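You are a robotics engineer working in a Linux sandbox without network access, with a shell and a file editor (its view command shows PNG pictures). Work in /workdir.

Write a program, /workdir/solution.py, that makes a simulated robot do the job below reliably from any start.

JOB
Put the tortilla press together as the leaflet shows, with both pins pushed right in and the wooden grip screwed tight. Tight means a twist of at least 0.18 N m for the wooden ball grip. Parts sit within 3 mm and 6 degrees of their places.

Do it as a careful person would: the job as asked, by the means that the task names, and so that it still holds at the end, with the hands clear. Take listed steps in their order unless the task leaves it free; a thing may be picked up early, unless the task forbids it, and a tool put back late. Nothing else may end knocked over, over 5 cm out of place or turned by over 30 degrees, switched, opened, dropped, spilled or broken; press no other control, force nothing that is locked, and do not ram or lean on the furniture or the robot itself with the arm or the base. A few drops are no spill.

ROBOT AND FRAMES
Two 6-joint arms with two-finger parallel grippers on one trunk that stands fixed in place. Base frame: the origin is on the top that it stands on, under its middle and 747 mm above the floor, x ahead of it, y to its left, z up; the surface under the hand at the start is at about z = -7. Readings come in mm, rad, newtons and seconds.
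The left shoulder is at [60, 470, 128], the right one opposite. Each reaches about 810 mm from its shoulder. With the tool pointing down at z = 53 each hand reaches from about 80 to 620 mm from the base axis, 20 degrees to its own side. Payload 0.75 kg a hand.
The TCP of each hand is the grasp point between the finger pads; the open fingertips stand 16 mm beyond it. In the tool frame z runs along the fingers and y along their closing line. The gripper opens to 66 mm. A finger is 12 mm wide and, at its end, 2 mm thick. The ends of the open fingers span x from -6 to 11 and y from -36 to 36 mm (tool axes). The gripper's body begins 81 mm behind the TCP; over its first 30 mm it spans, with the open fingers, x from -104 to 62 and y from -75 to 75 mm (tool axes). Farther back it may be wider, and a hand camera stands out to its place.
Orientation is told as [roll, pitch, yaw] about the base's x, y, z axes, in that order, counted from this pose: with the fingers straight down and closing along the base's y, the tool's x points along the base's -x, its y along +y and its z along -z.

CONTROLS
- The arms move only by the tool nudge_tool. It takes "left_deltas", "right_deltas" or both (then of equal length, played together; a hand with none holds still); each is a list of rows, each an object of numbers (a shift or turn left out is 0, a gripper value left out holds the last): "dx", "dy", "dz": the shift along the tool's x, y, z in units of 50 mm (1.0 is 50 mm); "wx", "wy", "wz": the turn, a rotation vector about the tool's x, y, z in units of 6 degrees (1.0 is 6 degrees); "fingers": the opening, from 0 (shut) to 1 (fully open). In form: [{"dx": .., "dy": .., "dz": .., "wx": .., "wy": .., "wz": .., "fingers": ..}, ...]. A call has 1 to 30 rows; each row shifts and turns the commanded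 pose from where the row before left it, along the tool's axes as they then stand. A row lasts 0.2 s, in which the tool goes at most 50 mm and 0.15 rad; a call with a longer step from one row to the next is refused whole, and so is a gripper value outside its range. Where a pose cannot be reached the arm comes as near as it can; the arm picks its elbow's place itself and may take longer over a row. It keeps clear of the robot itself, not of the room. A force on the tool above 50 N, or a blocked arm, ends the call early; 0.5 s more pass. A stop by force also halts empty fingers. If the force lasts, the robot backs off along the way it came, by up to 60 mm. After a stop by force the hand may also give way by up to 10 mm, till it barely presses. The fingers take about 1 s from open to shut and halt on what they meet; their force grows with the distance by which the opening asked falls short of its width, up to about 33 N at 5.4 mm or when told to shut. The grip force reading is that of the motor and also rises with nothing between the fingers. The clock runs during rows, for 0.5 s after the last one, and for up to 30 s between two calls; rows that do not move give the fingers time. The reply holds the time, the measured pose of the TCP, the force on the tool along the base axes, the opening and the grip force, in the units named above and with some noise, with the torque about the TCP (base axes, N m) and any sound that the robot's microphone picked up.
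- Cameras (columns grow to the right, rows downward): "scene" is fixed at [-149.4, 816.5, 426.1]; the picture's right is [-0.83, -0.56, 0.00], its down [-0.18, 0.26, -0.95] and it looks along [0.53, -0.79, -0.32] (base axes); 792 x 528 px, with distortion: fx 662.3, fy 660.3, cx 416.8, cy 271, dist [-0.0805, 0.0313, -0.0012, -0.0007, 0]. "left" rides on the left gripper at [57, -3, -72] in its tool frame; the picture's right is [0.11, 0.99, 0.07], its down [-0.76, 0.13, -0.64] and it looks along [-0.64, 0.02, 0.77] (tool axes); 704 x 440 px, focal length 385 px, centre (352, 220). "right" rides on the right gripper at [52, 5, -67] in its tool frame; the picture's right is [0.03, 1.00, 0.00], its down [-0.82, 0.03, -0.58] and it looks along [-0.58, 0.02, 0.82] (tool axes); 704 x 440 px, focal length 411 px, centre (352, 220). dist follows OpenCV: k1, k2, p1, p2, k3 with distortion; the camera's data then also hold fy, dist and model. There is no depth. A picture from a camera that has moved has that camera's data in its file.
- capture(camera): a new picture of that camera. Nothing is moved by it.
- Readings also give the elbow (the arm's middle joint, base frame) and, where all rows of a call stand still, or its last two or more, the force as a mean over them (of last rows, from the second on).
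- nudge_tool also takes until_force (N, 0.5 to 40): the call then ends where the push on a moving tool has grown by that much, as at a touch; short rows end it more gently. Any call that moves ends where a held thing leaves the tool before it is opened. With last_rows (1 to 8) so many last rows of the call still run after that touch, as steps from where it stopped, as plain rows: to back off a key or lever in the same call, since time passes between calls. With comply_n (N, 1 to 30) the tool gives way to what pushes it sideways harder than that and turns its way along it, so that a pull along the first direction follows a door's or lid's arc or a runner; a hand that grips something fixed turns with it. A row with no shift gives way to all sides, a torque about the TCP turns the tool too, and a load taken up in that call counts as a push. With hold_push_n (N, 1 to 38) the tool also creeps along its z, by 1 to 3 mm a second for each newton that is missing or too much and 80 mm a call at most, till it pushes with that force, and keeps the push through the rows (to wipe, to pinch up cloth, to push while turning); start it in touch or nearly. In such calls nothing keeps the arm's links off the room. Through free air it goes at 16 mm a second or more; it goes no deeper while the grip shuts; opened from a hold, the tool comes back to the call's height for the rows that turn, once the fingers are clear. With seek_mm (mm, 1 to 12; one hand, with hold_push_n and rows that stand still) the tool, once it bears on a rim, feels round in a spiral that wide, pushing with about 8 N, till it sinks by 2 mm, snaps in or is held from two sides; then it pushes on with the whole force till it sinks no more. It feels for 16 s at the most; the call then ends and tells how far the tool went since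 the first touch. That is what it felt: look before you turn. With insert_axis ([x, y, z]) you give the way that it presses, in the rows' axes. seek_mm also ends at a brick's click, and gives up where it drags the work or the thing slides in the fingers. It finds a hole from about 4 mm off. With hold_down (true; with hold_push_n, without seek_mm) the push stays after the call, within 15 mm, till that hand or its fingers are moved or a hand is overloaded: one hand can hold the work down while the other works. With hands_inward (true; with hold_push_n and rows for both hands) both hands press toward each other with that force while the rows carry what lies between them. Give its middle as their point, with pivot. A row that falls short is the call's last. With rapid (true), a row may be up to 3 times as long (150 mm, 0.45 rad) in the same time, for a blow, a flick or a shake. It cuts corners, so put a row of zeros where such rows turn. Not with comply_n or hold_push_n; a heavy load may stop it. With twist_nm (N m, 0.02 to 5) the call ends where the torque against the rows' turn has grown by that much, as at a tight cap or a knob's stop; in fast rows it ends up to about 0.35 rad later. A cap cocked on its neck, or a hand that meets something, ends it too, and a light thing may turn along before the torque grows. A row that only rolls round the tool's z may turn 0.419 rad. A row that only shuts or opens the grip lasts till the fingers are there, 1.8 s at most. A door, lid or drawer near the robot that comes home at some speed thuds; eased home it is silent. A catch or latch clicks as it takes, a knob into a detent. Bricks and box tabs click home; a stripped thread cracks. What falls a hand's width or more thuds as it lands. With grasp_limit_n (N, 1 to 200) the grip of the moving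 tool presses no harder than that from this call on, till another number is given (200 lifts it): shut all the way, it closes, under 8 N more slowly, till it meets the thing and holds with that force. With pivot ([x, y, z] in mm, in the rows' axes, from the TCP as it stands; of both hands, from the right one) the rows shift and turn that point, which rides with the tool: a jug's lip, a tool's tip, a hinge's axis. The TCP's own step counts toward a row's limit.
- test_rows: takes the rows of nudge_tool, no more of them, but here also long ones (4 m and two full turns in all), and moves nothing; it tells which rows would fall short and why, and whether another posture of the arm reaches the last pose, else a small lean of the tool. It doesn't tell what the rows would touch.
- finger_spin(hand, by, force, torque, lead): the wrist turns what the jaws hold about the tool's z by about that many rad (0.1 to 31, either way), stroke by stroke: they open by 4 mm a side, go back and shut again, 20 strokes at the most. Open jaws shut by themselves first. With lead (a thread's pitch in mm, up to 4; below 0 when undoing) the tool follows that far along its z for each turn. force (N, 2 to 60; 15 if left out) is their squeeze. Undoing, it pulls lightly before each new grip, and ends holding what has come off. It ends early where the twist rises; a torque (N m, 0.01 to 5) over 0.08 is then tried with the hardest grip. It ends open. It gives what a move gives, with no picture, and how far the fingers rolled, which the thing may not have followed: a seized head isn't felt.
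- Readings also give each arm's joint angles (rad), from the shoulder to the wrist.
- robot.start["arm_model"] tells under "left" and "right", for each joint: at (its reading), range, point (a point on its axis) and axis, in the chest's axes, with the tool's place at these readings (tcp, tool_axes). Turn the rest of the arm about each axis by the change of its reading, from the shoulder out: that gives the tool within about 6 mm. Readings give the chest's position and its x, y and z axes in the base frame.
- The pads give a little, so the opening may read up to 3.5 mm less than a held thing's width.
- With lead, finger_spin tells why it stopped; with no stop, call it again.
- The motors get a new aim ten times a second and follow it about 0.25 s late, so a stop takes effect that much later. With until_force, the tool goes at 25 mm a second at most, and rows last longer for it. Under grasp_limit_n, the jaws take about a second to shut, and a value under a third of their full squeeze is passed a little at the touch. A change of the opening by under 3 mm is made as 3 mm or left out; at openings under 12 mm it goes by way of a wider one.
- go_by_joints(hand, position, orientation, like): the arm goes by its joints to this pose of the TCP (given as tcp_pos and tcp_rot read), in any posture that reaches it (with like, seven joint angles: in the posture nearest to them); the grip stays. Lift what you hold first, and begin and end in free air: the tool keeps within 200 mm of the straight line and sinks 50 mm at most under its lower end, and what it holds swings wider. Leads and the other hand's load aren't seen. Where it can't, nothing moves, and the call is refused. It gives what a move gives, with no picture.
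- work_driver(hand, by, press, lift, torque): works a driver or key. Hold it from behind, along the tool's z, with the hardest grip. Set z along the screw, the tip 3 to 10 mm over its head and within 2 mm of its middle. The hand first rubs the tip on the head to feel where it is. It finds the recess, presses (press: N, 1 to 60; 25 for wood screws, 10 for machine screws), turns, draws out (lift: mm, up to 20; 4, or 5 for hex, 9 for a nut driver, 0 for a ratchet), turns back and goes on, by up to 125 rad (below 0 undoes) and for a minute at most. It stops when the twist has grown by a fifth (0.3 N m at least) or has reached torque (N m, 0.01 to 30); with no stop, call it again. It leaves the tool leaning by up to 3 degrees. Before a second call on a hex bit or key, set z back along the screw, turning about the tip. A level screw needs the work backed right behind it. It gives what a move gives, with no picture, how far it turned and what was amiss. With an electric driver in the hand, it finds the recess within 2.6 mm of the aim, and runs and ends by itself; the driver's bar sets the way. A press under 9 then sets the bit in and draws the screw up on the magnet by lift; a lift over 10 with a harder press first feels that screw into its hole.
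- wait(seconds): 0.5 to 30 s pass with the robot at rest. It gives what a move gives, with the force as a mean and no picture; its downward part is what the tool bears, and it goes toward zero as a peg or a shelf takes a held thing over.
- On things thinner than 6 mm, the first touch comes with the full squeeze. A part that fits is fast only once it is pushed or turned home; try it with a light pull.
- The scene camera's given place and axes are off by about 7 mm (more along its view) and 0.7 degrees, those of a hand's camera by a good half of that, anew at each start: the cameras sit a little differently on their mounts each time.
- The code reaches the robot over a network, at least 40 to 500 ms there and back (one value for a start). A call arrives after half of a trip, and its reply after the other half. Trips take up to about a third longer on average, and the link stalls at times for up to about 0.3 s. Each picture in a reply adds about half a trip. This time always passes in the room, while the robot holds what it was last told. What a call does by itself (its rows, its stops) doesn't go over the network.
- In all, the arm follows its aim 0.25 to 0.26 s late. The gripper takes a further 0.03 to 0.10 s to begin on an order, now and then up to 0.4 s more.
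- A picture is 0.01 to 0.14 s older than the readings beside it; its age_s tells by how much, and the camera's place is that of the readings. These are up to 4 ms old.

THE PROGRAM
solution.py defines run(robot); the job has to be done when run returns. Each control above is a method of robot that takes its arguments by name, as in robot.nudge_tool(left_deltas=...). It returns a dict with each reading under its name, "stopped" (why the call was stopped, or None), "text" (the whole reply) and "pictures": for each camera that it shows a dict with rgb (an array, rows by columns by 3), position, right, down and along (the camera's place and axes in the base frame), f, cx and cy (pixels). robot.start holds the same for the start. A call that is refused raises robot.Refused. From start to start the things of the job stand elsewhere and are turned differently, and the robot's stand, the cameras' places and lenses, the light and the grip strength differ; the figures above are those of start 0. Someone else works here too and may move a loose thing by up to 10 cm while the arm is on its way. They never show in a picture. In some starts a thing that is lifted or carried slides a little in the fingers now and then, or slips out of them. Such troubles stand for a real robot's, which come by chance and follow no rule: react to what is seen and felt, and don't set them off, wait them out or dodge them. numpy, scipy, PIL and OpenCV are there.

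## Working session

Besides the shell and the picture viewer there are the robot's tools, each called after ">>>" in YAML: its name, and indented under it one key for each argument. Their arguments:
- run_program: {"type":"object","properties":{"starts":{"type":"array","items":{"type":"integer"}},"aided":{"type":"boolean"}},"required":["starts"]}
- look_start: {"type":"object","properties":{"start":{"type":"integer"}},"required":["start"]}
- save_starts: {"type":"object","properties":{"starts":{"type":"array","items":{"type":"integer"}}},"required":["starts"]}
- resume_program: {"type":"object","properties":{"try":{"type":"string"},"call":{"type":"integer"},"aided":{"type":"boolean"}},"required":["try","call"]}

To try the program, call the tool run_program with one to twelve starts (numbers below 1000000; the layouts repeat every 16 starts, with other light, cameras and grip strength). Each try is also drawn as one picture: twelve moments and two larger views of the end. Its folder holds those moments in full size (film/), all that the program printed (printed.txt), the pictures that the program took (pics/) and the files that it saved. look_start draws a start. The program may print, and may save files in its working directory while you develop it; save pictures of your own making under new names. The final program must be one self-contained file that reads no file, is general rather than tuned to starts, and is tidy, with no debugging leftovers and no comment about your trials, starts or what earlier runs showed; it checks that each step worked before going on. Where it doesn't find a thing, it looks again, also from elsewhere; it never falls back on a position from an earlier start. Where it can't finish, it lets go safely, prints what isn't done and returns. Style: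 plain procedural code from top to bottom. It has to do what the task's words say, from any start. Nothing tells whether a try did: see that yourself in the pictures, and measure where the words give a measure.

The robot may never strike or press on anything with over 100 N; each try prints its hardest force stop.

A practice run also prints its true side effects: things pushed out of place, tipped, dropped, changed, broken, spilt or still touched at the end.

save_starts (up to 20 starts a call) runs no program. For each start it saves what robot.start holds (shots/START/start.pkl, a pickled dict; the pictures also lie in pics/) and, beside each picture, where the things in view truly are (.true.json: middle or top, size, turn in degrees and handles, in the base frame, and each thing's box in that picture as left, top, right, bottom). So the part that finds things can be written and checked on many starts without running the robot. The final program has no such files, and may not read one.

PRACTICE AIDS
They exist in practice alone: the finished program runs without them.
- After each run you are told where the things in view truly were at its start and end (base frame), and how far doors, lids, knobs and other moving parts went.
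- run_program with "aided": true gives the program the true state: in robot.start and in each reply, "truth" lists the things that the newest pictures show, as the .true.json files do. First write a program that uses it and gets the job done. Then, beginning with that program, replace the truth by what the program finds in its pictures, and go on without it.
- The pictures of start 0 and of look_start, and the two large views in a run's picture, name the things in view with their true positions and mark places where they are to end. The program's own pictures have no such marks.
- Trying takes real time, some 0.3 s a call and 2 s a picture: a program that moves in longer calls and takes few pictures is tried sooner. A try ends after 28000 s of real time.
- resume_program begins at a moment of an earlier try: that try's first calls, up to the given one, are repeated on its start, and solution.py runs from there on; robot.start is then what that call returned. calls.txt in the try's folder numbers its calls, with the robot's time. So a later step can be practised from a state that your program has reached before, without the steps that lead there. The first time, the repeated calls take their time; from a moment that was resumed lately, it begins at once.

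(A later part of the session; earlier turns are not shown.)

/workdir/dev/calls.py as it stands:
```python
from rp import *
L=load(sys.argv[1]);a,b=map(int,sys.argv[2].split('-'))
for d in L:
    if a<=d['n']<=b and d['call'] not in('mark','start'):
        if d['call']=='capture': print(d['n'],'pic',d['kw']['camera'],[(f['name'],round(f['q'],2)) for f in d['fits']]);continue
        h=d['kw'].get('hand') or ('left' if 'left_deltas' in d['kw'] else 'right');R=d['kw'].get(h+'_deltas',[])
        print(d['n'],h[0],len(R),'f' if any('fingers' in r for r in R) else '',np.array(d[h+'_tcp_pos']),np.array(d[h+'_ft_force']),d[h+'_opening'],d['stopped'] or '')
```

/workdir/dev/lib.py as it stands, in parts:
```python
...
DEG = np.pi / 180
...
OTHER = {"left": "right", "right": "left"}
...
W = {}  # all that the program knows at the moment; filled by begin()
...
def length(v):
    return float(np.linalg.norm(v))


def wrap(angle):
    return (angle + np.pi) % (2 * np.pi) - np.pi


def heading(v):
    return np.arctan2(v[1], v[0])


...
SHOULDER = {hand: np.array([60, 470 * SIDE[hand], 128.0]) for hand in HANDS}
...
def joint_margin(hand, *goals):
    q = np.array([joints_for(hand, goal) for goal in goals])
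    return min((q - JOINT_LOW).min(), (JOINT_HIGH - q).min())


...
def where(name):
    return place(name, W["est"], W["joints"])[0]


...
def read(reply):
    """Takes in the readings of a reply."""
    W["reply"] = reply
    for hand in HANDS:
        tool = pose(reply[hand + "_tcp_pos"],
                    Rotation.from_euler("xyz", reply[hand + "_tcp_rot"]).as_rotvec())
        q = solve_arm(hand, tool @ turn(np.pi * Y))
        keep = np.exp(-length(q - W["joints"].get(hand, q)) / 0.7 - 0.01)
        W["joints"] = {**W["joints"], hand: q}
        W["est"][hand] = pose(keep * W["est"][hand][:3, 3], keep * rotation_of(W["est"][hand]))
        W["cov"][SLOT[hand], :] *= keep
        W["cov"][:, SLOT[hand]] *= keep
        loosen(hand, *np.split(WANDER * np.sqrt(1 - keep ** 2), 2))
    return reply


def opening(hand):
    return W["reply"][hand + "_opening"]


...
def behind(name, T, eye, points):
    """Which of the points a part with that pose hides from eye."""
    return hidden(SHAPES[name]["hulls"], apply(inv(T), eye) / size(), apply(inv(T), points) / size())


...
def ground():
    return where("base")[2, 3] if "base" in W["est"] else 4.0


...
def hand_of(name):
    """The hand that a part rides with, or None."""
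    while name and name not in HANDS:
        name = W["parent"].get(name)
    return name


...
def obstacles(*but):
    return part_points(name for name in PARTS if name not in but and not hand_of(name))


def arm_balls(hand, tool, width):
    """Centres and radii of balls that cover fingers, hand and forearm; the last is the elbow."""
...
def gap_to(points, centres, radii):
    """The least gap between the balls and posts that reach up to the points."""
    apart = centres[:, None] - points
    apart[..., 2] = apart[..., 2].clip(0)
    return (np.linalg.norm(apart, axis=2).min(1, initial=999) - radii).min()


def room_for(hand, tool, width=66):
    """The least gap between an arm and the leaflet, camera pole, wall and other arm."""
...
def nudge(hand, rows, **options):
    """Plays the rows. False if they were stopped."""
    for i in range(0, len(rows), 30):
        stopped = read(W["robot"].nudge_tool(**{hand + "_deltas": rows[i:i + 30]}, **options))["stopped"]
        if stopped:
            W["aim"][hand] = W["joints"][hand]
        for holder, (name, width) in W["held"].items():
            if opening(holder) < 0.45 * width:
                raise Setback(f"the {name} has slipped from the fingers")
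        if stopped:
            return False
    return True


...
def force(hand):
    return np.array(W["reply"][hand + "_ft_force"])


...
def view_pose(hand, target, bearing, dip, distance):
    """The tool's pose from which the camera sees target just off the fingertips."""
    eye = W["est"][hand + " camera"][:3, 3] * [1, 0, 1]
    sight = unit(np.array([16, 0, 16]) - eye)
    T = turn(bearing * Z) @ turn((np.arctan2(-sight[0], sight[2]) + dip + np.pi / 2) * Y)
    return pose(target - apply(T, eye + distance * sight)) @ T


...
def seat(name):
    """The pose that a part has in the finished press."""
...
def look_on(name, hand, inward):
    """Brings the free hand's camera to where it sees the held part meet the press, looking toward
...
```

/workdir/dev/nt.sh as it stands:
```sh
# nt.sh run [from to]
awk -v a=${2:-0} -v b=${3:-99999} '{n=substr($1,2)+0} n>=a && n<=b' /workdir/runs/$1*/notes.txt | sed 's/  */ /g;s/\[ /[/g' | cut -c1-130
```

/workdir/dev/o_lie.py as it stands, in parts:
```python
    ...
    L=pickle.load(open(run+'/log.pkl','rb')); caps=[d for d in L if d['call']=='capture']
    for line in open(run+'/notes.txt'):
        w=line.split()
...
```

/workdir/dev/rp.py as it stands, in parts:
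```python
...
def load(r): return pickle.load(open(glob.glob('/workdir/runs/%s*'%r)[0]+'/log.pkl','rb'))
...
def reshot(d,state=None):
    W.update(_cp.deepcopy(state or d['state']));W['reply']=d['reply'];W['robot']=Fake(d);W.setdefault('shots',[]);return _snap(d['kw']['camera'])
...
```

>>> run_program:
  starts: [82,85,86,87,88,89,90,91,92,93,94,95]
  aided: true

```text
start 82: the program ran to its end; ended at 815 s after 483 calls; force stops 0; side effects: none; picture: runs/042_start82/film.png
truly, at the start (base frame, mm): tortilla press base middle [255.0, 41.0, 40.0], turned -100.0 degrees; press top plate middle [318.0, 270.0, 21.0], turned 157.0 degrees; hinge pin middle [173.0, -305.0, 17.0], turned 46.0 degrees; press lever middle [256.0, -132.0, 26.0], turned -62.0 degrees; hinge pin middle [313.0, -301.0, 17.0], turned -2.0 degrees; wooden ball grip middle [414.0, 377.0, 26.0], turned -169.0 degrees
truly, at the end (base frame, mm): tortilla press base middle [245.0, 65.0, 40.0], turned -113.0 degrees; press top plate middle [258.0, 60.0, 41.0], turned -114.0 degrees; hinge pin middle [150.0, 94.0, 63.0], turned -113.0 degrees; press lever middle [251.0, 63.0, 66.0], turned -114.0 degrees; hinge pin middle [332.0, 16.0, 37.0], turned -114.0 degrees; wooden ball grip middle [343.0, 23.0, 86.0], turned 147.0 degrees; green drying board middle [264.0, 46.0, 11.0], turned -101.0 degrees; tortilla press leaflet middle [525.0, -15.0, 131.0], turned -102.0 degrees
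The tortilla press is put together.

start 85: the program ran to its end; ended at 886 s after 549 calls; force stops 0; side effects: none; picture: runs/042_start85/film.png
truly, at the start (base frame, mm): tortilla press base middle [249.0, -53.0, 37.0], turned -72.0 degrees; press top plate middle [214.0, 124.0, 19.0], turned -81.0 degrees; hinge pin middle [279.0, -338.0, 15.0], turned 6.0 degrees; press lever middle [308.0, -218.0, 25.0], turned 109.0 degrees; hinge pin middle [413.0, -384.0, 15.0], turned 49.0 degrees; wooden ball grip middle [205.0, 316.0, 24.0], turned 22.0 degrees; window sash middle [610.0, 599.0, 572.0], turned to 0.0 degrees (shut 0.0, open 80.0); green drying board middle [255.0, -48.0, 9.0], turned -76.0 degrees; tortilla press leaflet middle [517.0, 7.0, 129.0], turned -77.0 degrees
truly, at the end (base frame, mm): tortilla press base middle [200.0, 20.0, 37.0], turned -110.0 degrees; press top plate middle [213.0, 16.0, 38.0], turned -110.0 degrees; hinge pin middle [286.0, -22.0, 34.0], turned -110.0 degrees; press lever middle [205.0, 20.0, 63.0], turned -110.0 degrees; hinge pin middle [106.0, 43.0, 59.0], turned -110.0 degrees; wooden ball grip middle [296.0, -13.0, 82.0], turned -173.0 degrees; green drying board middle [256.0, -47.0, 9.0], turned -76.0 degrees
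truly, parts that move: window sash turns from 0 (shut) to 80 (open) degrees: 0 at the start, 0 to 0 on the way, 0 at the end
Setback: the first pin is no longer where it was.
Setback: the first pin isn't right in.
The tortilla press is put together.

start 86: the program ran to its end; ended at 1528 s after 878 calls; force stops 0; side effects: none; picture: runs/042_start86/film.png
truly, at the start (base frame, mm): tortilla press base middle [321.0, 100.0, 37.0], turned -77.0 degrees; press top plate middle [384.0, 275.0, 18.0], turned -81.0 degrees; hinge pin middle [311.0, -198.0, 25.0], turned 22.0 degrees; press lever middle [369.0, -94.0, 25.0], turned -100.0 degrees; hinge pin middle [429.0, -196.0, 14.0], turned -114.0 degrees; wooden ball grip middle [320.0, 429.0, 23.0], turned -123.0 degrees; green drying board middle [333.0, 80.0, 8.0], turned -89.0 degrees; tortilla press leaflet middle [600.0, 113.0, 128.0], turned -90.0 degrees
truly, at the end (base frame, mm): tortilla press base middle [265.0, -7.0, 37.0], turned -72.0 degrees; press top plate middle [280.0, -9.0, 38.0], turned -69.0 degrees; hinge pin middle [172.0, -48.0, 61.0], turned -71.0 degrees; press lever middle [268.0, 1.0, 60.0], turned -69.0 degrees; hinge pin middle [364.0, 12.0, 35.0], turned -71.0 degrees; wooden ball grip middle [364.0, 39.0, 77.0], turned 50.0 degrees; green drying board middle [334.0, 81.0, 8.0], turned -89.0 degrees; tortilla press leaflet middle [600.0, 113.0, 128.0], turned -90.0 degrees
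Setback: the fingers have missed the plate.
Setback: the fingers have missed the plate.
Setback: the fingers have missed the plate.
Setback: the fingers have missed the plate.
Setback: the fingers have missed the plate.
Setback: the fingers have missed the plate.
Setback: the fingers have missed the plate.
Setback: the fingers have missed the plate.
Setback: the fingers have missed the plate.
Setback: the fingers have missed the plate.
Setback: the fingers have missed the plate.
Setback: the fingers have missed the plate.
Setback: the fingers have missed the plate.
Setback: the fingers have missed the plate.
Setback: the fingers have missed the plate.
Not fitted: .

start 87: the program ran to its end; ended at 1185 s after 668 calls; force stops 0; side effects: none; picture: runs/042_start87/film.png
truly, at the start (base frame, mm): tortilla press base middle [314.0, -23.0, 38.0], turned -80.0 degrees; press top plate middle [271.0, 190.0, 17.0], turned -125.0 degrees; hinge pin middle [389.0, -361.0, 13.0], turned 44.0 degrees; press lever middle [407.0, -179.0, 24.0], turned 119.0 degrees; hinge pin middle [467.0, -354.0, 13.0], turned 98.0 degrees; wooden ball grip middle [267.0, 429.0, 13.0], turned 170.0 degrees; green drying board middle [319.0, -28.0, 6.0], turned -77.0 degrees; tortilla press leaflet middle [578.0, 58.0, 127.0], turned -76.0 degrees
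truly, at the end (base frame, mm): tortilla press base middle [309.0, 20.0, 38.0], turned -117.0 degrees; press top plate middle [323.0, 14.0, 39.0], turned -117.0 degrees; hinge pin middle [398.0, -38.0, 35.0], turned -117.0 degrees; press lever middle [315.0, 18.0, 66.0], turned -117.0 degrees; hinge pin middle [211.0, 59.0, 62.0], turned -117.0 degrees; wooden ball grip middle [410.0, -31.0, 87.0], turned -106.0 degrees; green drying board middle [322.0, -24.0, 6.0], turned -77.0 degrees; tortilla press leaflet middle [578.0, 58.0, 127.0], turned -76.0 degrees
Setback: the first pin isn't right in.
Setback: the second pin isn't right in.
The tortilla press is put together.

start 88: the program ran to its end; ended at 1058 s after 643 calls; force stops 0; side effects: none; picture: runs/042_start88/film.png
truly, at the start (base frame, mm): tortilla press base middle [327.0, 37.0, 34.0], turned -104.0 degrees; press top plate middle [355.0, 254.0, 15.0], turned 113.0 degrees; hinge pin middle [262.0, -189.0, 12.0], turned 39.0 degrees; press lever middle [339.0, -143.0, 22.0], turned -96.0 degrees; hinge pin middle [386.0, -318.0, 12.0], turned -153.0 degrees; wooden ball grip middle [410.0, 366.0, 21.0], turned -96.0 degrees; green drying board middle [333.0, 22.0, 6.0], turned -92.0 degrees; tortilla press leaflet middle [602.0, 110.0, 126.0], turned -91.0 degrees
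truly, at the end (base frame, mm): tortilla press base middle [282.0, 40.0, 34.0], turned -96.0 degrees; press top plate middle [296.0, 39.0, 35.0], turned -96.0 degrees; hinge pin middle [376.0, 20.0, 31.0], turned -96.0 degrees; press lever middle [288.0, 41.0, 59.0], turned -96.0 degrees; hinge pin middle [187.0, 40.0, 56.0], turned -95.0 degrees; wooden ball grip middle [384.0, 32.0, 79.0], turned 55.0 degrees; green drying board middle [334.0, 23.0, 6.0], turned -92.0 degrees; tortilla press leaflet middle [602.0, 110.0, 126.0], turned -91.0 degrees
Setback: the second pin is no longer where it was.
Setback: the second pin isn't right in.
Setback: the second pin isn't right in.
The tortilla press is put together.

start 89: the program ran to its end; ended at 1201 s after 656 calls; force stops 0; side effects: none; picture: runs/042_start89/film.png
truly, at the start (base frame, mm): tortilla press base middle [274.0, -59.0, 40.0], turned -93.0 degrees; press top plate middle [243.0, 132.0, 21.0], turned -118.0 degrees; hinge pin middle [341.0, -281.0, 18.0], turned -8.0 degrees; press lever middle [319.0, -216.0, 28.0], turned 103.0 degrees; hinge pin middle [391.0, -363.0, 18.0], turned 20.0 degrees; wooden ball grip middle [147.0, 276.0, 27.0], turned 23.0 degrees
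truly, at the end (base frame, mm): tortilla press base middle [228.0, -13.0, 40.0], turned -88.0 degrees; press top plate middle [242.0, -13.0, 41.0], turned -87.0 degrees; hinge pin middle [132.0, -27.0, 63.0], turned -87.0 degrees; press lever middle [233.0, -13.0, 66.0], turned -87.0 degrees; hinge pin middle [325.0, -20.0, 38.0], turned -88.0 degrees; wooden ball grip middle [332.0, -8.0, 86.0], turned -119.0 degrees; green drying board middle [277.0, -60.0, 12.0], turned -78.0 degrees
Setback: the first pin isn't right in.
The tortilla press is put together.

start 90: the program ran to its end; ended at 1457 s after 748 calls; force stops 0; side effects: none; picture: runs/042_start90/film.png
truly, at the start (base frame, mm): tortilla press base middle [338.0, 78.0, 42.0], turned -89.0 degrees; press top plate middle [343.0, 280.0, 23.0], turned -152.0 degrees; hinge pin middle [336.0, -265.0, 19.0], turned 95.0 degrees; press lever middle [358.0, -130.0, 27.0], turned -99.0 degrees; hinge pin middle [403.0, -254.0, 19.0], turned 84.0 degrees; wooden ball grip middle [443.0, 403.0, 28.0], turned -9.0 degrees; green drying board middle [345.0, 62.0, 12.0], turned -93.0 degrees; tortilla press leaflet middle [612.0, 60.0, 132.0], turned -92.0 degrees
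truly, at the end (base frame, mm): tortilla press base middle [299.0, 56.0, 42.0], turned -92.0 degrees; press top plate middle [313.0, 57.0, 43.0], turned -92.0 degrees; hinge pin middle [400.0, 43.0, 40.0], turned -92.0 degrees; press lever middle [305.0, 57.0, 69.0], turned -92.0 degrees; wooden ball grip middle [408.0, 53.0, 90.0], turned 6.0 degrees; green drying board middle [346.0, 63.0, 12.0], turned -93.0 degrees
Setback: the first pin isn't right in.
Setback: the second pin isn't right in.
Setback: the first pin isn't right in.
The tortilla press is put together.

start 91: the program ran to its end; ended at 1018 s after 581 calls; force stops 0; side effects: none; picture: runs/042_start91/film.png
truly, at the start (base frame, mm): tortilla press base middle [288.0, -23.0, 35.0], turned 66.0 degrees; press top plate middle [302.0, 226.0, 15.0], turned 69.0 degrees; hinge pin middle [224.0, -220.0, 11.0], turned -110.0 degrees; press lever middle [244.0, -141.0, 22.0], turned -106.0 degrees; hinge pin middle [299.0, -316.0, 11.0], turned 117.0 degrees; wooden ball grip middle [442.0, 427.0, 12.0], turned 9.0 degrees
truly, at the end (base frame, mm): tortilla press base middle [252.0, 56.0, 35.0], turned -110.0 degrees; press top plate middle [265.0, 52.0, 36.0], turned -110.0 degrees; hinge pin middle [151.0, 80.0, 59.0], turned -110.0 degrees; press lever middle [258.0, 54.0, 63.0], turned -109.0 degrees; hinge pin middle [345.0, 10.0, 32.0], turned -110.0 degrees; wooden ball grip middle [357.0, 20.0, 84.0], turned 20.0 degrees; green drying board middle [267.0, 6.0, 5.0], turned -100.0 degrees; tortilla press leaflet middle [546.0, -30.0, 125.0], turned -102.0 degrees
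The tortilla press is put together.

start 92: the program ran to its end; ended at 2024 s after 1175 calls; force stops 0; side effects: none; picture: runs/042_start92/film.png
truly, at the start (base frame, mm): tortilla press base middle [275.0, -2.0, 39.0], turned 5.0 degrees; press top plate middle [355.0, 244.0, 19.0], turned -6.0 degrees; hinge pin middle [288.0, -339.0, 16.0], turned -176.0 degrees; press lever middle [412.0, -130.0, 19.0], turned -8.0 degrees; hinge pin middle [343.0, -273.0, 16.0], turned 23.0 degrees; wooden ball grip middle [293.0, 379.0, 25.0], turned -1.0 degrees
truly, at the end (base frame, mm): tortilla press base middle [237.0, 48.0, 39.0], turned -116.0 degrees; press top plate middle [251.0, 42.0, 40.0], turned -117.0 degrees; hinge pin middle [142.0, 82.0, 62.0], turned -116.0 degrees; press lever middle [243.0, 46.0, 65.0], turned -116.0 degrees; hinge pin middle [323.0, -7.0, 36.0], turned -116.0 degrees; wooden ball grip middle [335.0, 1.0, 86.0], turned 116.0 degrees; green drying board middle [285.0, 34.0, 9.0], turned -96.0 degrees
Setback: the base isn't where it was.
Setback: the base isn't where it was.
Setback: the base isn't where it was.
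Setback: the base isn't where it was.
Setback: the base isn't where it was.
Setback: the base isn't where it was.
Setback: the base isn't where it was.
Setback: the base isn't where it was.
Setback: the second pin doesn't go through its hinge.
The tortilla press is put together.

start 93: the program ran to its end; ended at 1085 s after 609 calls; force stops 0; side effects: none; picture: runs/042_start93/film.png
truly, at the start (base frame, mm): tortilla press base middle [325.0, 74.0, 34.0], turned -82.0 degrees; press top plate middle [335.0, 297.0, 15.0], turned -128.0 degrees; hinge pin middle [324.0, -259.0, 12.0], turned 20.0 degrees; press lever middle [344.0, -106.0, 22.0], turned 85.0 degrees; hinge pin middle [412.0, -283.0, 12.0], turned 66.0 degrees; wooden ball grip middle [393.0, 427.0, 21.0], turned 179.0 degrees; green drying board middle [338.0, 58.0, 6.0], turned -91.0 degrees; tortilla press leaflet middle [609.0, 56.0, 126.0], turned -90.0 degrees
truly, at the end (base frame, mm): tortilla press base middle [325.0, 58.0, 34.0], turned -88.0 degrees; press top plate middle [339.0, 59.0, 35.0], turned -89.0 degrees; hinge pin middle [422.0, 51.0, 32.0], turned -89.0 degrees; press lever middle [331.0, 59.0, 60.0], turned -88.0 degrees; hinge pin middle [229.0, 44.0, 56.0], turned -88.0 degrees; wooden ball grip middle [429.0, 63.0, 79.0], turned 175.0 degrees; green drying board middle [340.0, 61.0, 6.0], turned -91.0 degrees
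The tortilla press is put together.

start 94: the program ran to its end; ended at 1073 s after 570 calls; force stops 0; side effects: none; picture: runs/042_start94/film.png
truly, at the start (base frame, mm): tortilla press base middle [316.0, -7.0, 34.0], turned -104.0 degrees; press top plate middle [406.0, 203.0, 14.0], turned 43.0 degrees; hinge pin middle [298.0, -248.0, 10.0], turned 18.0 degrees; press lever middle [348.0, -127.0, 21.0], turned -97.0 degrees; hinge pin middle [372.0, -312.0, 10.0], turned 133.0 degrees; wooden ball grip middle [454.0, 478.0, 8.0], turned -176.0 degrees; green drying board middle [335.0, 38.0, 4.0], turned -95.0 degrees; tortilla press leaflet middle [605.0, 40.0, 124.0], turned -97.0 degrees
truly, at the end (base frame, mm): tortilla press base middle [301.0, 36.0, 34.0], turned -121.0 degrees; press top plate middle [313.0, 27.0, 35.0], turned -121.0 degrees; hinge pin middle [208.0, 80.0, 58.0], turned -121.0 degrees; press lever middle [305.0, 33.0, 61.0], turned -122.0 degrees; hinge pin middle [383.0, -27.0, 31.0], turned -121.0 degrees; wooden ball grip middle [393.0, -22.0, 82.0], turned 77.0 degrees; green drying board middle [335.0, 39.0, 4.0], turned -95.0 degrees
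The tortilla press is put together.

start 95: the program ran to its end; ended at 881 s after 521 calls; force stops 0; side effects: none; picture: runs/042_start95/film.png
truly, at the start (base frame, mm): tortilla press base middle [248.0, -79.0, 34.0], turned -61.0 degrees; press top plate middle [242.0, 160.0, 15.0], turned 116.0 degrees; hinge pin middle [335.0, -366.0, 12.0], turned -136.0 degrees; press lever middle [289.0, -224.0, 20.0], turned -90.0 degrees; hinge pin middle [420.0, -307.0, 12.0], turned -25.0 degrees; wooden ball grip middle [281.0, 283.0, 21.0], turned -65.0 degrees; window sash middle [653.0, 548.0, 569.0], turned to 0.0 degrees (shut 0.0, open 80.0); window handle middle [537.0, 753.0, 527.0], turned to 0.0 degrees (shut 0.0, open 90.0)
truly, at the end (base frame, mm): tortilla press base middle [205.0, 5.0, 34.0], turned -107.0 degrees; press top plate middle [217.0, 2.0, 34.0], turned -107.0 degrees; hinge pin middle [112.0, 22.0, 55.0], turned -107.0 degrees; press lever middle [210.0, 3.0, 58.0], turned -107.0 degrees; hinge pin middle [291.0, -32.0, 31.0], turned -107.0 degrees; wooden ball grip middle [301.0, -24.0, 77.0], turned -145.0 degrees; green drying board middle [271.0, -77.0, 6.0], turned -80.0 degrees; tortilla press leaflet middle [539.0, -40.0, 127.0], turned -79.0 degrees
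truly, parts that move: window sash turns from 0 (shut) to 80 (open) degrees: 0 at the start, 0 to 0 on the way, 0 at the end; window handle turns from 0 (shut) to 90 (open) degrees: 0 at the start, 0 to 0 on the way, 0 at the end; brown carton back bottom flap turns from 90 (shut) to 0 (open) degrees: 0 at the start, 0 to 0 on the way, 0 at the end; brown carton right bottom flap turns from 90 (shut) to 0 (open) degrees: -0 at the start, -0 to -0 on the way, -0 at the end; brown carton front bottom flap turns from 90 (shut) to 0 (open) degrees: 0 at the start, 0 to 0 on the way, 0 at the end
The tortilla press is put together.
```

```bash
cd /workdir/dev; sh nt.sh 042_start86 330 580 | grep -v "not seen\|stroke"; echo; sh nt.sh 042_start92 | grep -v push | grep -B16 -m2 setback
```

```text
[330] entered [3.1 -0.2 0.2]
[332] push [-41.3 -0.1 0.1] 11 [283.2 44.1 -91.6]
[334] push [-39.7 -0.1 -0. ] 12 [283. 44.1 -91.9]
[336] push [-38.8 0. -0. ] 11 [282.9 45.3 -92.9]
[338] push [-38.6 -0. -0. ] 11 [282.5 46.4 -94.1]
[338] hold down [-36.2 -45.5 31. ] 19
[346] pressing [-3.4 1. 0.3] [-1.7 3.9 38. ]
[349] push [-36.2 -0.2 -0. ] 15 [282.7 46.8 -94.2]
[351] push [-34.1 -0.2 0. ] 16 [282.8 47.2 -94.5]
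[353] push [-32.1 -0.2 0. ] 16 [282.6 47.2 -94.3]
[355] push [-29.4 -0.2 0.1] 16 [282.6 47.2 -94.6]
[357] push [-26.2 -0.1 0.1] 13 [283. 47.2 -94.7]
[359] push [-19.1 -0. 0.2] 16 [282.8 47.1 -94.7]
[361] push [-13.2 -0.1 0.1] 16 [282.9 46.9 -94.8]
[363] push [-7.7 -0. 0.1] 16 [282.8 46.9 -94.8]
[365] push [-0.9 0. 0. ] 19 [283. 47.2 -94.9]
[367] push [-0.8 0. -0.1] 29 [282.8 47.3 -95. ]
[369] push [-0.9 0.1 -0.1] 32 [281.9 47. -95.7]
[378] checked second pin [-0.3 -0.2 -0.1]
[378] == second pin t=590
[384] located base True [-0. 1.8 -0.1] [0. -0. 1.] [0.28, 0.25]
[384] lies lever 17 [-1.8 0.1 0.2] [-0. -0.8 -0.4]
[384] lies plate 29 [-0.2 -0.1 0.6] [0.1 0.3 3.9]
[388] located grip True [12. 1.8 1.7] [0. 0. 1.] [0.4, 0.45]
[398] closed on grip -1.40 [0.8 -0.1 1.1]
[400] == grip held t=632
[423] on stud [-0.4 -0.4 3.3] [0.7 -0.4] [-0.5 0.2 36.7]
[423] == on stud t=658
[464] ! stopped in row 24 (left hand): the torque grew by the amount asked; the commanded pose is now the measured one
[471] twist 17 0.20 0.06
[478] twist 24 0.35 0.06
[482] == grip t=760
[487] located base True [-1.2 0.8 0. ] [0. -0. 1.] [0.39, 0.43]
[487] lies lever 25 [-0.6 -0.4 -0.9] [-1.7 0.7 3.7]
[487] lies plate 56 [0.6 -0.1 0.3] [0.1 0. 3.5]
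[487] in line plate 8.45
[496] closed on plate 12.10 [0.2 1. 0.9]
[497] == setback t=790
[508] located base True [-0.7 -5.1 0. ] [0. -0. 1.] [0.39, 0.47]
[508] lies lever 24 [-0.3 -0.4 -0.8] [-1.7 0. 3.6]
[508] lies plate 55 [0.8 0. 0.5] [0.3 -0.2 3.5]
[508] == base known t=810
[512] located base True [0.2 0.5 0. ] [0. -0. 1.] [0.38, 0.44]
[512] lies lever 24 [-0.4 -0.3 -0.9] [-1.7 0.2 3.6]
[512] lies plate 55 [0.8 -0. 0.5] [0.3 -0.1 3.4]
[512] in line plate 8.33
[521] closed on plate 11.90 [-0.2 -0.3 1.1]
[522] == setback t=839
[532] located base True [-0.8 -4.4 0. ] [0. -0. 1.] [0.32, 0.3]
[532] lies lever 19 [-0.2 -0.7 -0.6] [-1.5 -0. 4. ]
[532] lies plate 28 [0.4 -0.3 1.1] [0.2 0.4 3.6]
[532] == base known t=858
[538] located base True [-0.1 0.2 0. ] [0. -0. 1.] [0.38, 0.45]
[538] lies lever 22 [-0.2 -0.5 -0.8] [-1.7 -0.3 3.6]
[538] lies plate 55 [0.7 -0.3 0.7] [0.3 -0. 3.6]
[538] in line plate 8.75
[548] closed on plate 12.10 [0.5 0.3 -0.4]
[549] == setback t=893
[560] located base True [-1. -3. 0.] [0. -0. 1.] [0.37, 0.47]
[560] lies lever 24 [-0.1 -0.6 -0.9] [-1.7 -0.7 3.7]
[560] lies plate 54 [0.6 -0.1 0.7] [0.3 -0.1 3.8]
[560] == base known t=912
[564] located base True [-0.2 0. 0. ] [0. -0. 1.] [0.36, 0.45]
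[564] lies lever 24 [-0.1 -0.4 -0.9] [-1.7 -1. 3.7]
[564] lies plate 54 [0.8 -0.1 0.5] [0.3 -0. 3.5]
[564] in line plate 8.59
[575] closed on plate 11.90 [0.2 -0.4 -0.2]
[576] == setback t=943

[27] == base known t=56
[31] located plate True [5.7 -3. 2.3] [0. 0. 1.] [0.57, 0.55]
[40] closed on plate 0.50 [-0.4 1.2 1.3]
[42] == plate held t=80
[46] not seen 45 plate 0.00
[46] not seen 45 base 0.00
[46] not seen 46 base 0.00
[51] located base True [0.5 -0.6 0.3] [0. 0. 1.] [0.36, 0.38]
[55] not seen 54 plate 0.00
[55] not seen 54 base 0.00
[55] not seen 55 base 0.00
[61] located base True [-0.2 -0.3 0.1] [0. 0. 1.] [0.36, 0.38]
[65] not seen 64 plate 0.00
[65] not seen 64 base 0.00
[65] not seen 65 base 0.00
[71] located base True [0.3 -0.1 0.1] [0. 0. 1.] [0.36, 0.38]
[72] == setback t=151
--
[88] == base known t=178
[94] located plate True [-0.1 -1.4 -1.4] [-0. -0. 1.] [0.48, 0.53]
[104] closed on plate 0.50 [-0.1 0.6 -0.5]
[106] == plate held t=208
[112] not seen 111 plate 0.00
[112] not seen 111 base 0.00
[112] not seen 112 base 0.00
[117] located base True [0.5 -0. 0. ] [0. 0. 1.] [0.36, 0.39]
[121] not seen 120 plate 0.00
[121] not seen 120 base 0.00
[121] not seen 121 base 0.00
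[127] located base True [-0.1 -0. 0. ] [0. 0. 1.] [0.35, 0.38]
[131] not seen 130 plate 0.00
[131] not seen 130 base 0.00
[131] not seen 131 base 0.00
[137] located base True [-0. -0.3 0. ] [0. 0. 1.] [0.35, 0.39]
[138] == setback t=285
```

```bash
cd /workdir/dev; python3 rp.py 0.66 042_start86:484-490 042_start92:42-46; python3 calls.py 042_start92 41-53; sh nt.sh 042_start92 520 640 | head -40
```

```text
41 l 5  [354.6 241.8  64. ] [ 0.2  0.  -8.1] 12.0 
42 pic left [('plate', 0.39)]
43 l 2  [354.5 241.6  80. ] [-0.2 -0.3 -7.2] 12.0 
44 l 14  [277.   13.5  85.6] [-2.6  6.3 -5.4] 12.0 
45 pic right [('plate', 0.0), ('base', 0.0)]
46 pic left [('plate', 0.38), ('base', 0.0)]
47 l 24  [295.2 400.1 166.3] [ 4.4 -1.2 -3.4] 12.0 
48 r 18  [ 297.2 -109.7  142.9] [-3.3 -3.2 -1. ] 66.0 
49 pic right [('base', 0.36)]
50 r 14  [217.1 -40.4 172.8] [-0.6 -4.4 -1.2] 66.0 
51 pic right [('base', 0.38)]
52 r 15  [ 294.3 -394.7  169.3] [2.7 1.5 0.2] 66.0 
53 l 24  [275.9  15.2  76.9] [-2.9  4.8 -4.9] 12.0 
[522] located base True [0.1 0.3 0. ] [0. 0. 1.] [0.35, 0.39]
[526] not seen 525 plate 0.00
[526] not seen 525 base 0.00
[526] not seen 526 base 0.00
[532] located base True [0.2 -0.3 0. ] [0. 0. 1.] [0.37, 0.38]
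[533] == setback t=1080
[550] located base True [0.1 0.9 0. ] [0. 0. 1.] [0.41, 0.5]
[550] == base known t=1108
[554] located plate True [-1.1 -0.8 -2.5] [-0. -0. 1.] [0.48, 0.53]
[563] closed on plate 0.50 [-0.8 0.6 -0.7]
[565] == plate held t=1131
[572] not seen 572 base 0.00
[575] not seen 575 base 0.00
[581] not seen 581 base 0.00
[581] between [-0. -0.5 9. ]
[589] lies plate 39 [0.8 0.4 0.6] [0. -0. 0.5]
[589] == plate t=1161
[594] located first pin True [-3.6 -0.5 5.1] [-0.1 -0. 1. ] [0.35, 0.26]
[602] located lever True [-0.9 -0.3 4.9] [0. -0. 1.] [0.33, 0.3, 0.31, 0.28]
[602] slide [282.7 -0.9 4.6] ('right', -98, 7, array([246.4, 68.1]), -96)
[606] steady left [220. 330. 24.7] -4.95
[615] pressing [0.1 -0.2 0.3] [-3.2 2.8 17.3]
[625] closed on base 1.40 [-0.2 0. 0.2]
[632] ! stopped in row 5 (right hand): the held thing left the tool; the commanded pose is now the measured one
```

View /tmp/m.png

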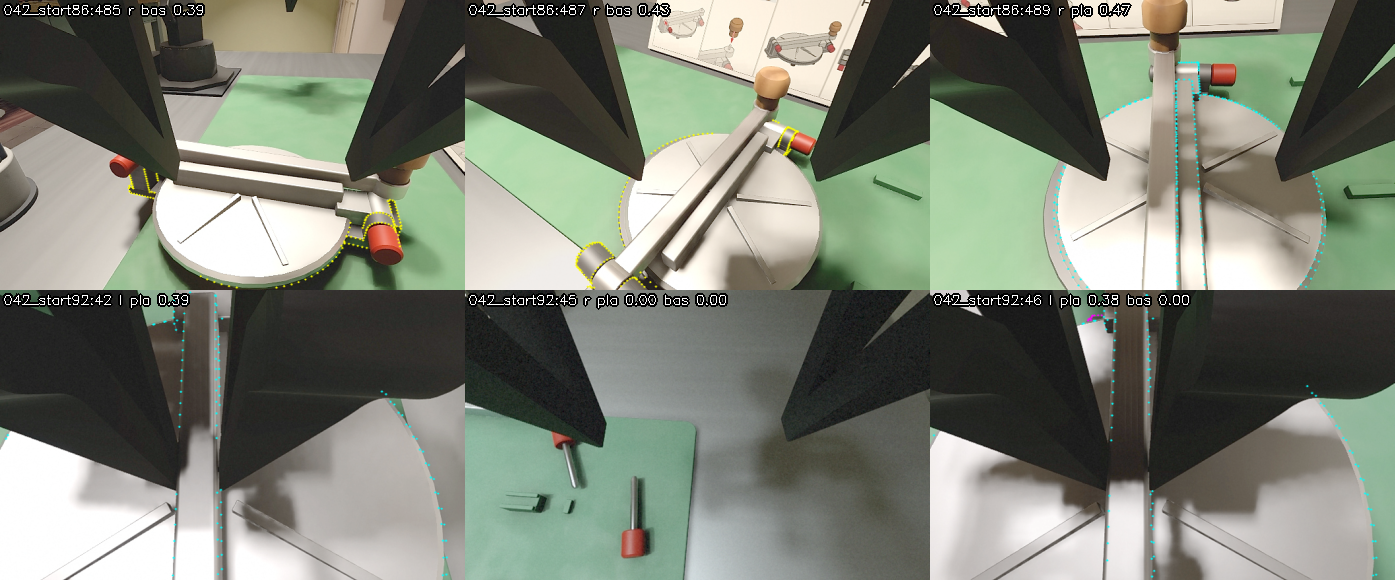

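```bash
cd /workdir/dev; cat > o_vw.py <<'EOF'
from rp import *
def aim(hand, target, bearing, dip, distance, room=20):
    changes = [(swing, nod, farther) for swing in range(-180, 180, 15) for nod in (0, -12, 12, -24, 24, 36) for farther in (0, -30, 40, 90, 150) if 12 * DEG < dip + nod * DEG < 85 * DEG]
    posts = obstacles(); others, radii = arm_balls(OTHER[hand], where(OTHER[hand]), opening(OTHER[hand])); held = [name for name, _ in W["held"].values()]; R=[]
    for c in changes:
        goal = view_pose(hand, target, bearing + c[0] * DEG, dip + c[1] * DEG, distance + c[2])
        if joint_margin(hand,goal)<0.03: continue
        sight = np.linspace((goal @ W["est"][hand + " camera"])[:3, 3], target, 12)[:-3, None]
        m=np.array([goal[2,3]-ground()-55,room_for(hand,goal)-room,gap_to(posts, *arm_balls(hand, goal, 66))-25,(np.linalg.norm(sight - others, axis=2) - radii).min()-5,99-199*any(behind(name, where(name), sight[0, 0], target[None])[0] for name in held)])
        R.append((m.min(),c,m.round()))
    R.sort(key=lambda r:-r[0]); T=where('base')
    print(run[-2:],tag,'diff %d'%(abs(wrap(heading(target-T[:3,3])-heading(SHOULDER[hand]-T[:3,3])))/DEG),'dist %d'%length((target-SHOULDER[hand])[:2]),'ok',sum(r[0]>0 for r in R),[r[1:] for r in R[:4]] if R[0][0]<0 else '')
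lib.aim_camera=aim
for run in sorted(sum([glob.glob('/workdir/runs/%s*'%a) for a in sys.argv[2:]],[])):
    L=pickle.load(open(run+'/log.pkl','rb')); tag=sys.argv[1]
    n=[d for d in L if d['call']=='mark' and d['tag']==tag+' held'][0]['n']
    d=[d for d in L if d['call']=='capture' and d['n']>n][0]; reshot(d)
    if hand_of(tag): look_on(tag,OTHER[hand_of(tag)],-0.3)
EOF
python3 o_vw.py plate 042 041_start76 041_start8 040_start69; python3 o_vw.py lever 042_start8;  python3 o_vw.py grip 042_start8
```

```text
69 plate diff 132 dist 534 ok 61 
76 plate diff 150 dist 605 ok 1 
80 plate diff 127 dist 548 ok 46 
81 plate diff 118 dist 656 ok 34 
82 plate diff 101 dist 576 ok 44 
83 plate diff 83 dist 539 ok 64 
84 plate diff 108 dist 619 ok 40 
82 plate diff 101 dist 573 ok 43 
85 plate diff 133 dist 532 ok 37 
86 plate diff 127 dist 695 ok 19 
87 plate diff 129 dist 584 ok 41 
88 plate diff 103 dist 600 ok 60 
89 plate diff 84 dist 465 ok 125 
90 plate diff 117 dist 668 ok 28 
91 plate diff 87 dist 504 ok 21 
92 plate diff 150 dist 605 ok 0 [((-30, 0, 90), array([144.,  -3., 129.,  20.,  99.])), ((-30, 12, 150), array([220.,  12., 194.,  -6.,  99.])), ((-30, 12, 90), array([171.,  -8., 154.,  -6.,  99.])), ((-45, 12, 150), array([220.,  -9., 214.,  14.,  99.]))]
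93 plate diff 124 dist 664 ok 26 
94 plate diff 103 dist 553 ok 61 
95 plate diff 126 dist 502 ok 47 
82 lever diff 46 dist 388 ok 124 
85 lever diff 53 dist 424 ok 81 
86 lever diff 60 dist 440 ok 91 
87 lever diff 39 dist 433 ok 125 
88 lever diff 59 dist 449 ok 90 
89 lever diff 38 dist 486 ok 97 
82 grip diff 85 dist 564 ok 29 
85 grip diff 86 dist 516 ok 26 
86 grip diff 107 dist 604 ok 36 
87 grip diff 89 dist 551 ok 103 
88 grip diff 108 dist 593 ok 37 
89 grip diff 112 dist 536 ok 47 
```

```bash
cd /workdir/dev; cat > o_out.py <<'EOF'
from rp import *
import re
for run in sorted(sum([glob.glob('/workdir/runs/%s*'%a) for a in sys.argv[1:]],[])):
    L=pickle.load(open(run+'/log.pkl','rb')); C={d['n']:d for d in L if d['call'] in('capture','nudge_tool')}
    last=None; out=[]; seen=0
    for line in open(run+'/notes.txt'):
        n=int(line[1:line.index(']')]); v=re.findall(r'-?\d+\.?\d*',line[line.index(']'):])
        if ' push ' in line: last=(n,float(v[0]),int(v[3]))
        if 'checked' in line:
            if last:
                m=last[0]; W.update(C[m]['state']); name=line.split()[2]+' pin'; h=hand_of(name); ax=seat(name)[:3,0]
                p=[np.dot(C[k][h+'_tcp_pos'],ax) for k in (m-1,m+1)]
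                out.append('%s%d: %.1f F%d ease%.1f F%d > %s'%(name[0],m,last[1],last[2],p[1]-p[0],-np.dot(C[m+1][h+'_ft_force'],ax),v[0])); last=None
            elif n>seen+2 or float(v[0])<-1.2: out.append('end-%s %s'%(line.split()[2][0],v[0]))
            seen=n
    print(run[-2:],' | '.join(out))
EOF
python3 o_out.py 042 041_start8[013]
```

```text
80 f212: -0.2 F19 ease-0.1 F-3 > -0.6 | s402: -0.4 F22 ease0.2 F0 > -0.5 | end-f -0.5
81 f190: -0.5 F32 ease0.0 F8 > -0.2 | s402: -0.5 F7 ease-0.4 F1 > -2.3 | end-s -2.3 | s439: -0.9 F12 ease0.0 F-1 > -0.5 | end-f -0.6
83 f136: -0.7 F33 ease0.0 F-1 > -0.6 | s335: -0.5 F27 ease-1.3 F0 > -2.4 | end-s -2.4 | s372: -0.5 F10 ease0.4 F-1 > -0.4 | end-f -0.6
82 f203: -0.6 F31 ease0.1 F1 > -0.5 | s328: -0.3 F27 ease0.4 F2 > -0.4 | end-f -0.5
85 f271: -0.6 F13 ease0.0 F-1 > -0.3 | s377: -0.1 F12 ease0.3 F3 > -0.3 | end-f -1.9 | end-f -2.1 | f534: -0.3 F15 ease-0.1 F1 > -0.4 | end-f -0.4
86 f195: -0.6 F35 ease0.3 F-5 > -0.7 | s369: -0.9 F32 ease0.2 F2 > -0.3
87 f189: -0.3 F12 ease-0.5 F1 > -1.1 | s304: -0.5 F14 ease-0.0 F0 > -0.4 | end-f -1.7 | end-f -2.1 | f605: 0.1 F15 ease-0.0 F1 > -0.3 | end-f -0.4 | end-s -2.1 | end-s -2.3 | s653: -0.8 F15 ease0.1 F0 > -0.3 | end-f -0.4
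88 f230: -0.1 F20 ease0.0 F6 > -0.4 | s417: -0.9 F17 ease0.1 F-2 > -1.7 | end-s -1.7 | s455: -0.9 F18 ease0.2 F1 > -0.4 | end-f -0.5 | end-s -2. | end-s -1.9 | s628: -0.8 F17 ease0.0 F-3 > -0.4 | end-f -0.5
89 f260: 0.2 F13 ease0.1 F-1 > -0.5 | s415: -0.3 F14 ease-0.0 F1 > -0.3 | end-f -1.7 | end-f -2.3 | f641: -0.4 F11 ease0.1 F0 > -0.5 | end-f -0.4
90 f194: -0.1 F23 ease0.0 F0 > -0.6 | s374: -0.6 F28 ease0.3 F-1 > -0.4 | end-f -1.8 | f600: -0.6 F14 ease-0.6 F1 > -1. | end-f -1. | end-s -2.3 | end-s -1.9 | s645: -0.9 F15 ease-0.5 F1 > -0.9 | end-f -1.7 | end-f -1.9 | f733: -0.5 F14 ease0.0 F-3 > -0.4 | end-f -0.4
91 f236: -0.4 F20 ease0.2 F-2 > -0.4 | s422: -0.3 F23 ease0.2 F3 > -0.3 | end-f -0.7 | end-s -0.5
92 f774: -0.6 F43 ease-0.6 F2 > -1.2 | s1024: -0.7 F18 ease0.0 F0 > -0.5 | end-f -1.2
93 f194: -0.7 F35 ease0.4 F2 > -0.7 | s374: -0.7 F33 ease-0.2 F3 > -0.9 | end-f -0.6
94 f203: -0.3 F27 ease-0.1 F0 > -0.8 | s328: -0.7 F13 ease0.1 F0 > -0.4 | end-f -0.5 | end-s -0.7
95 f242: -0.3 F10 ease-0.0 F2 > -0.5 | s355: -0.3 F11 ease0.2 F-2 > -0.3 | end-f -0.5
```

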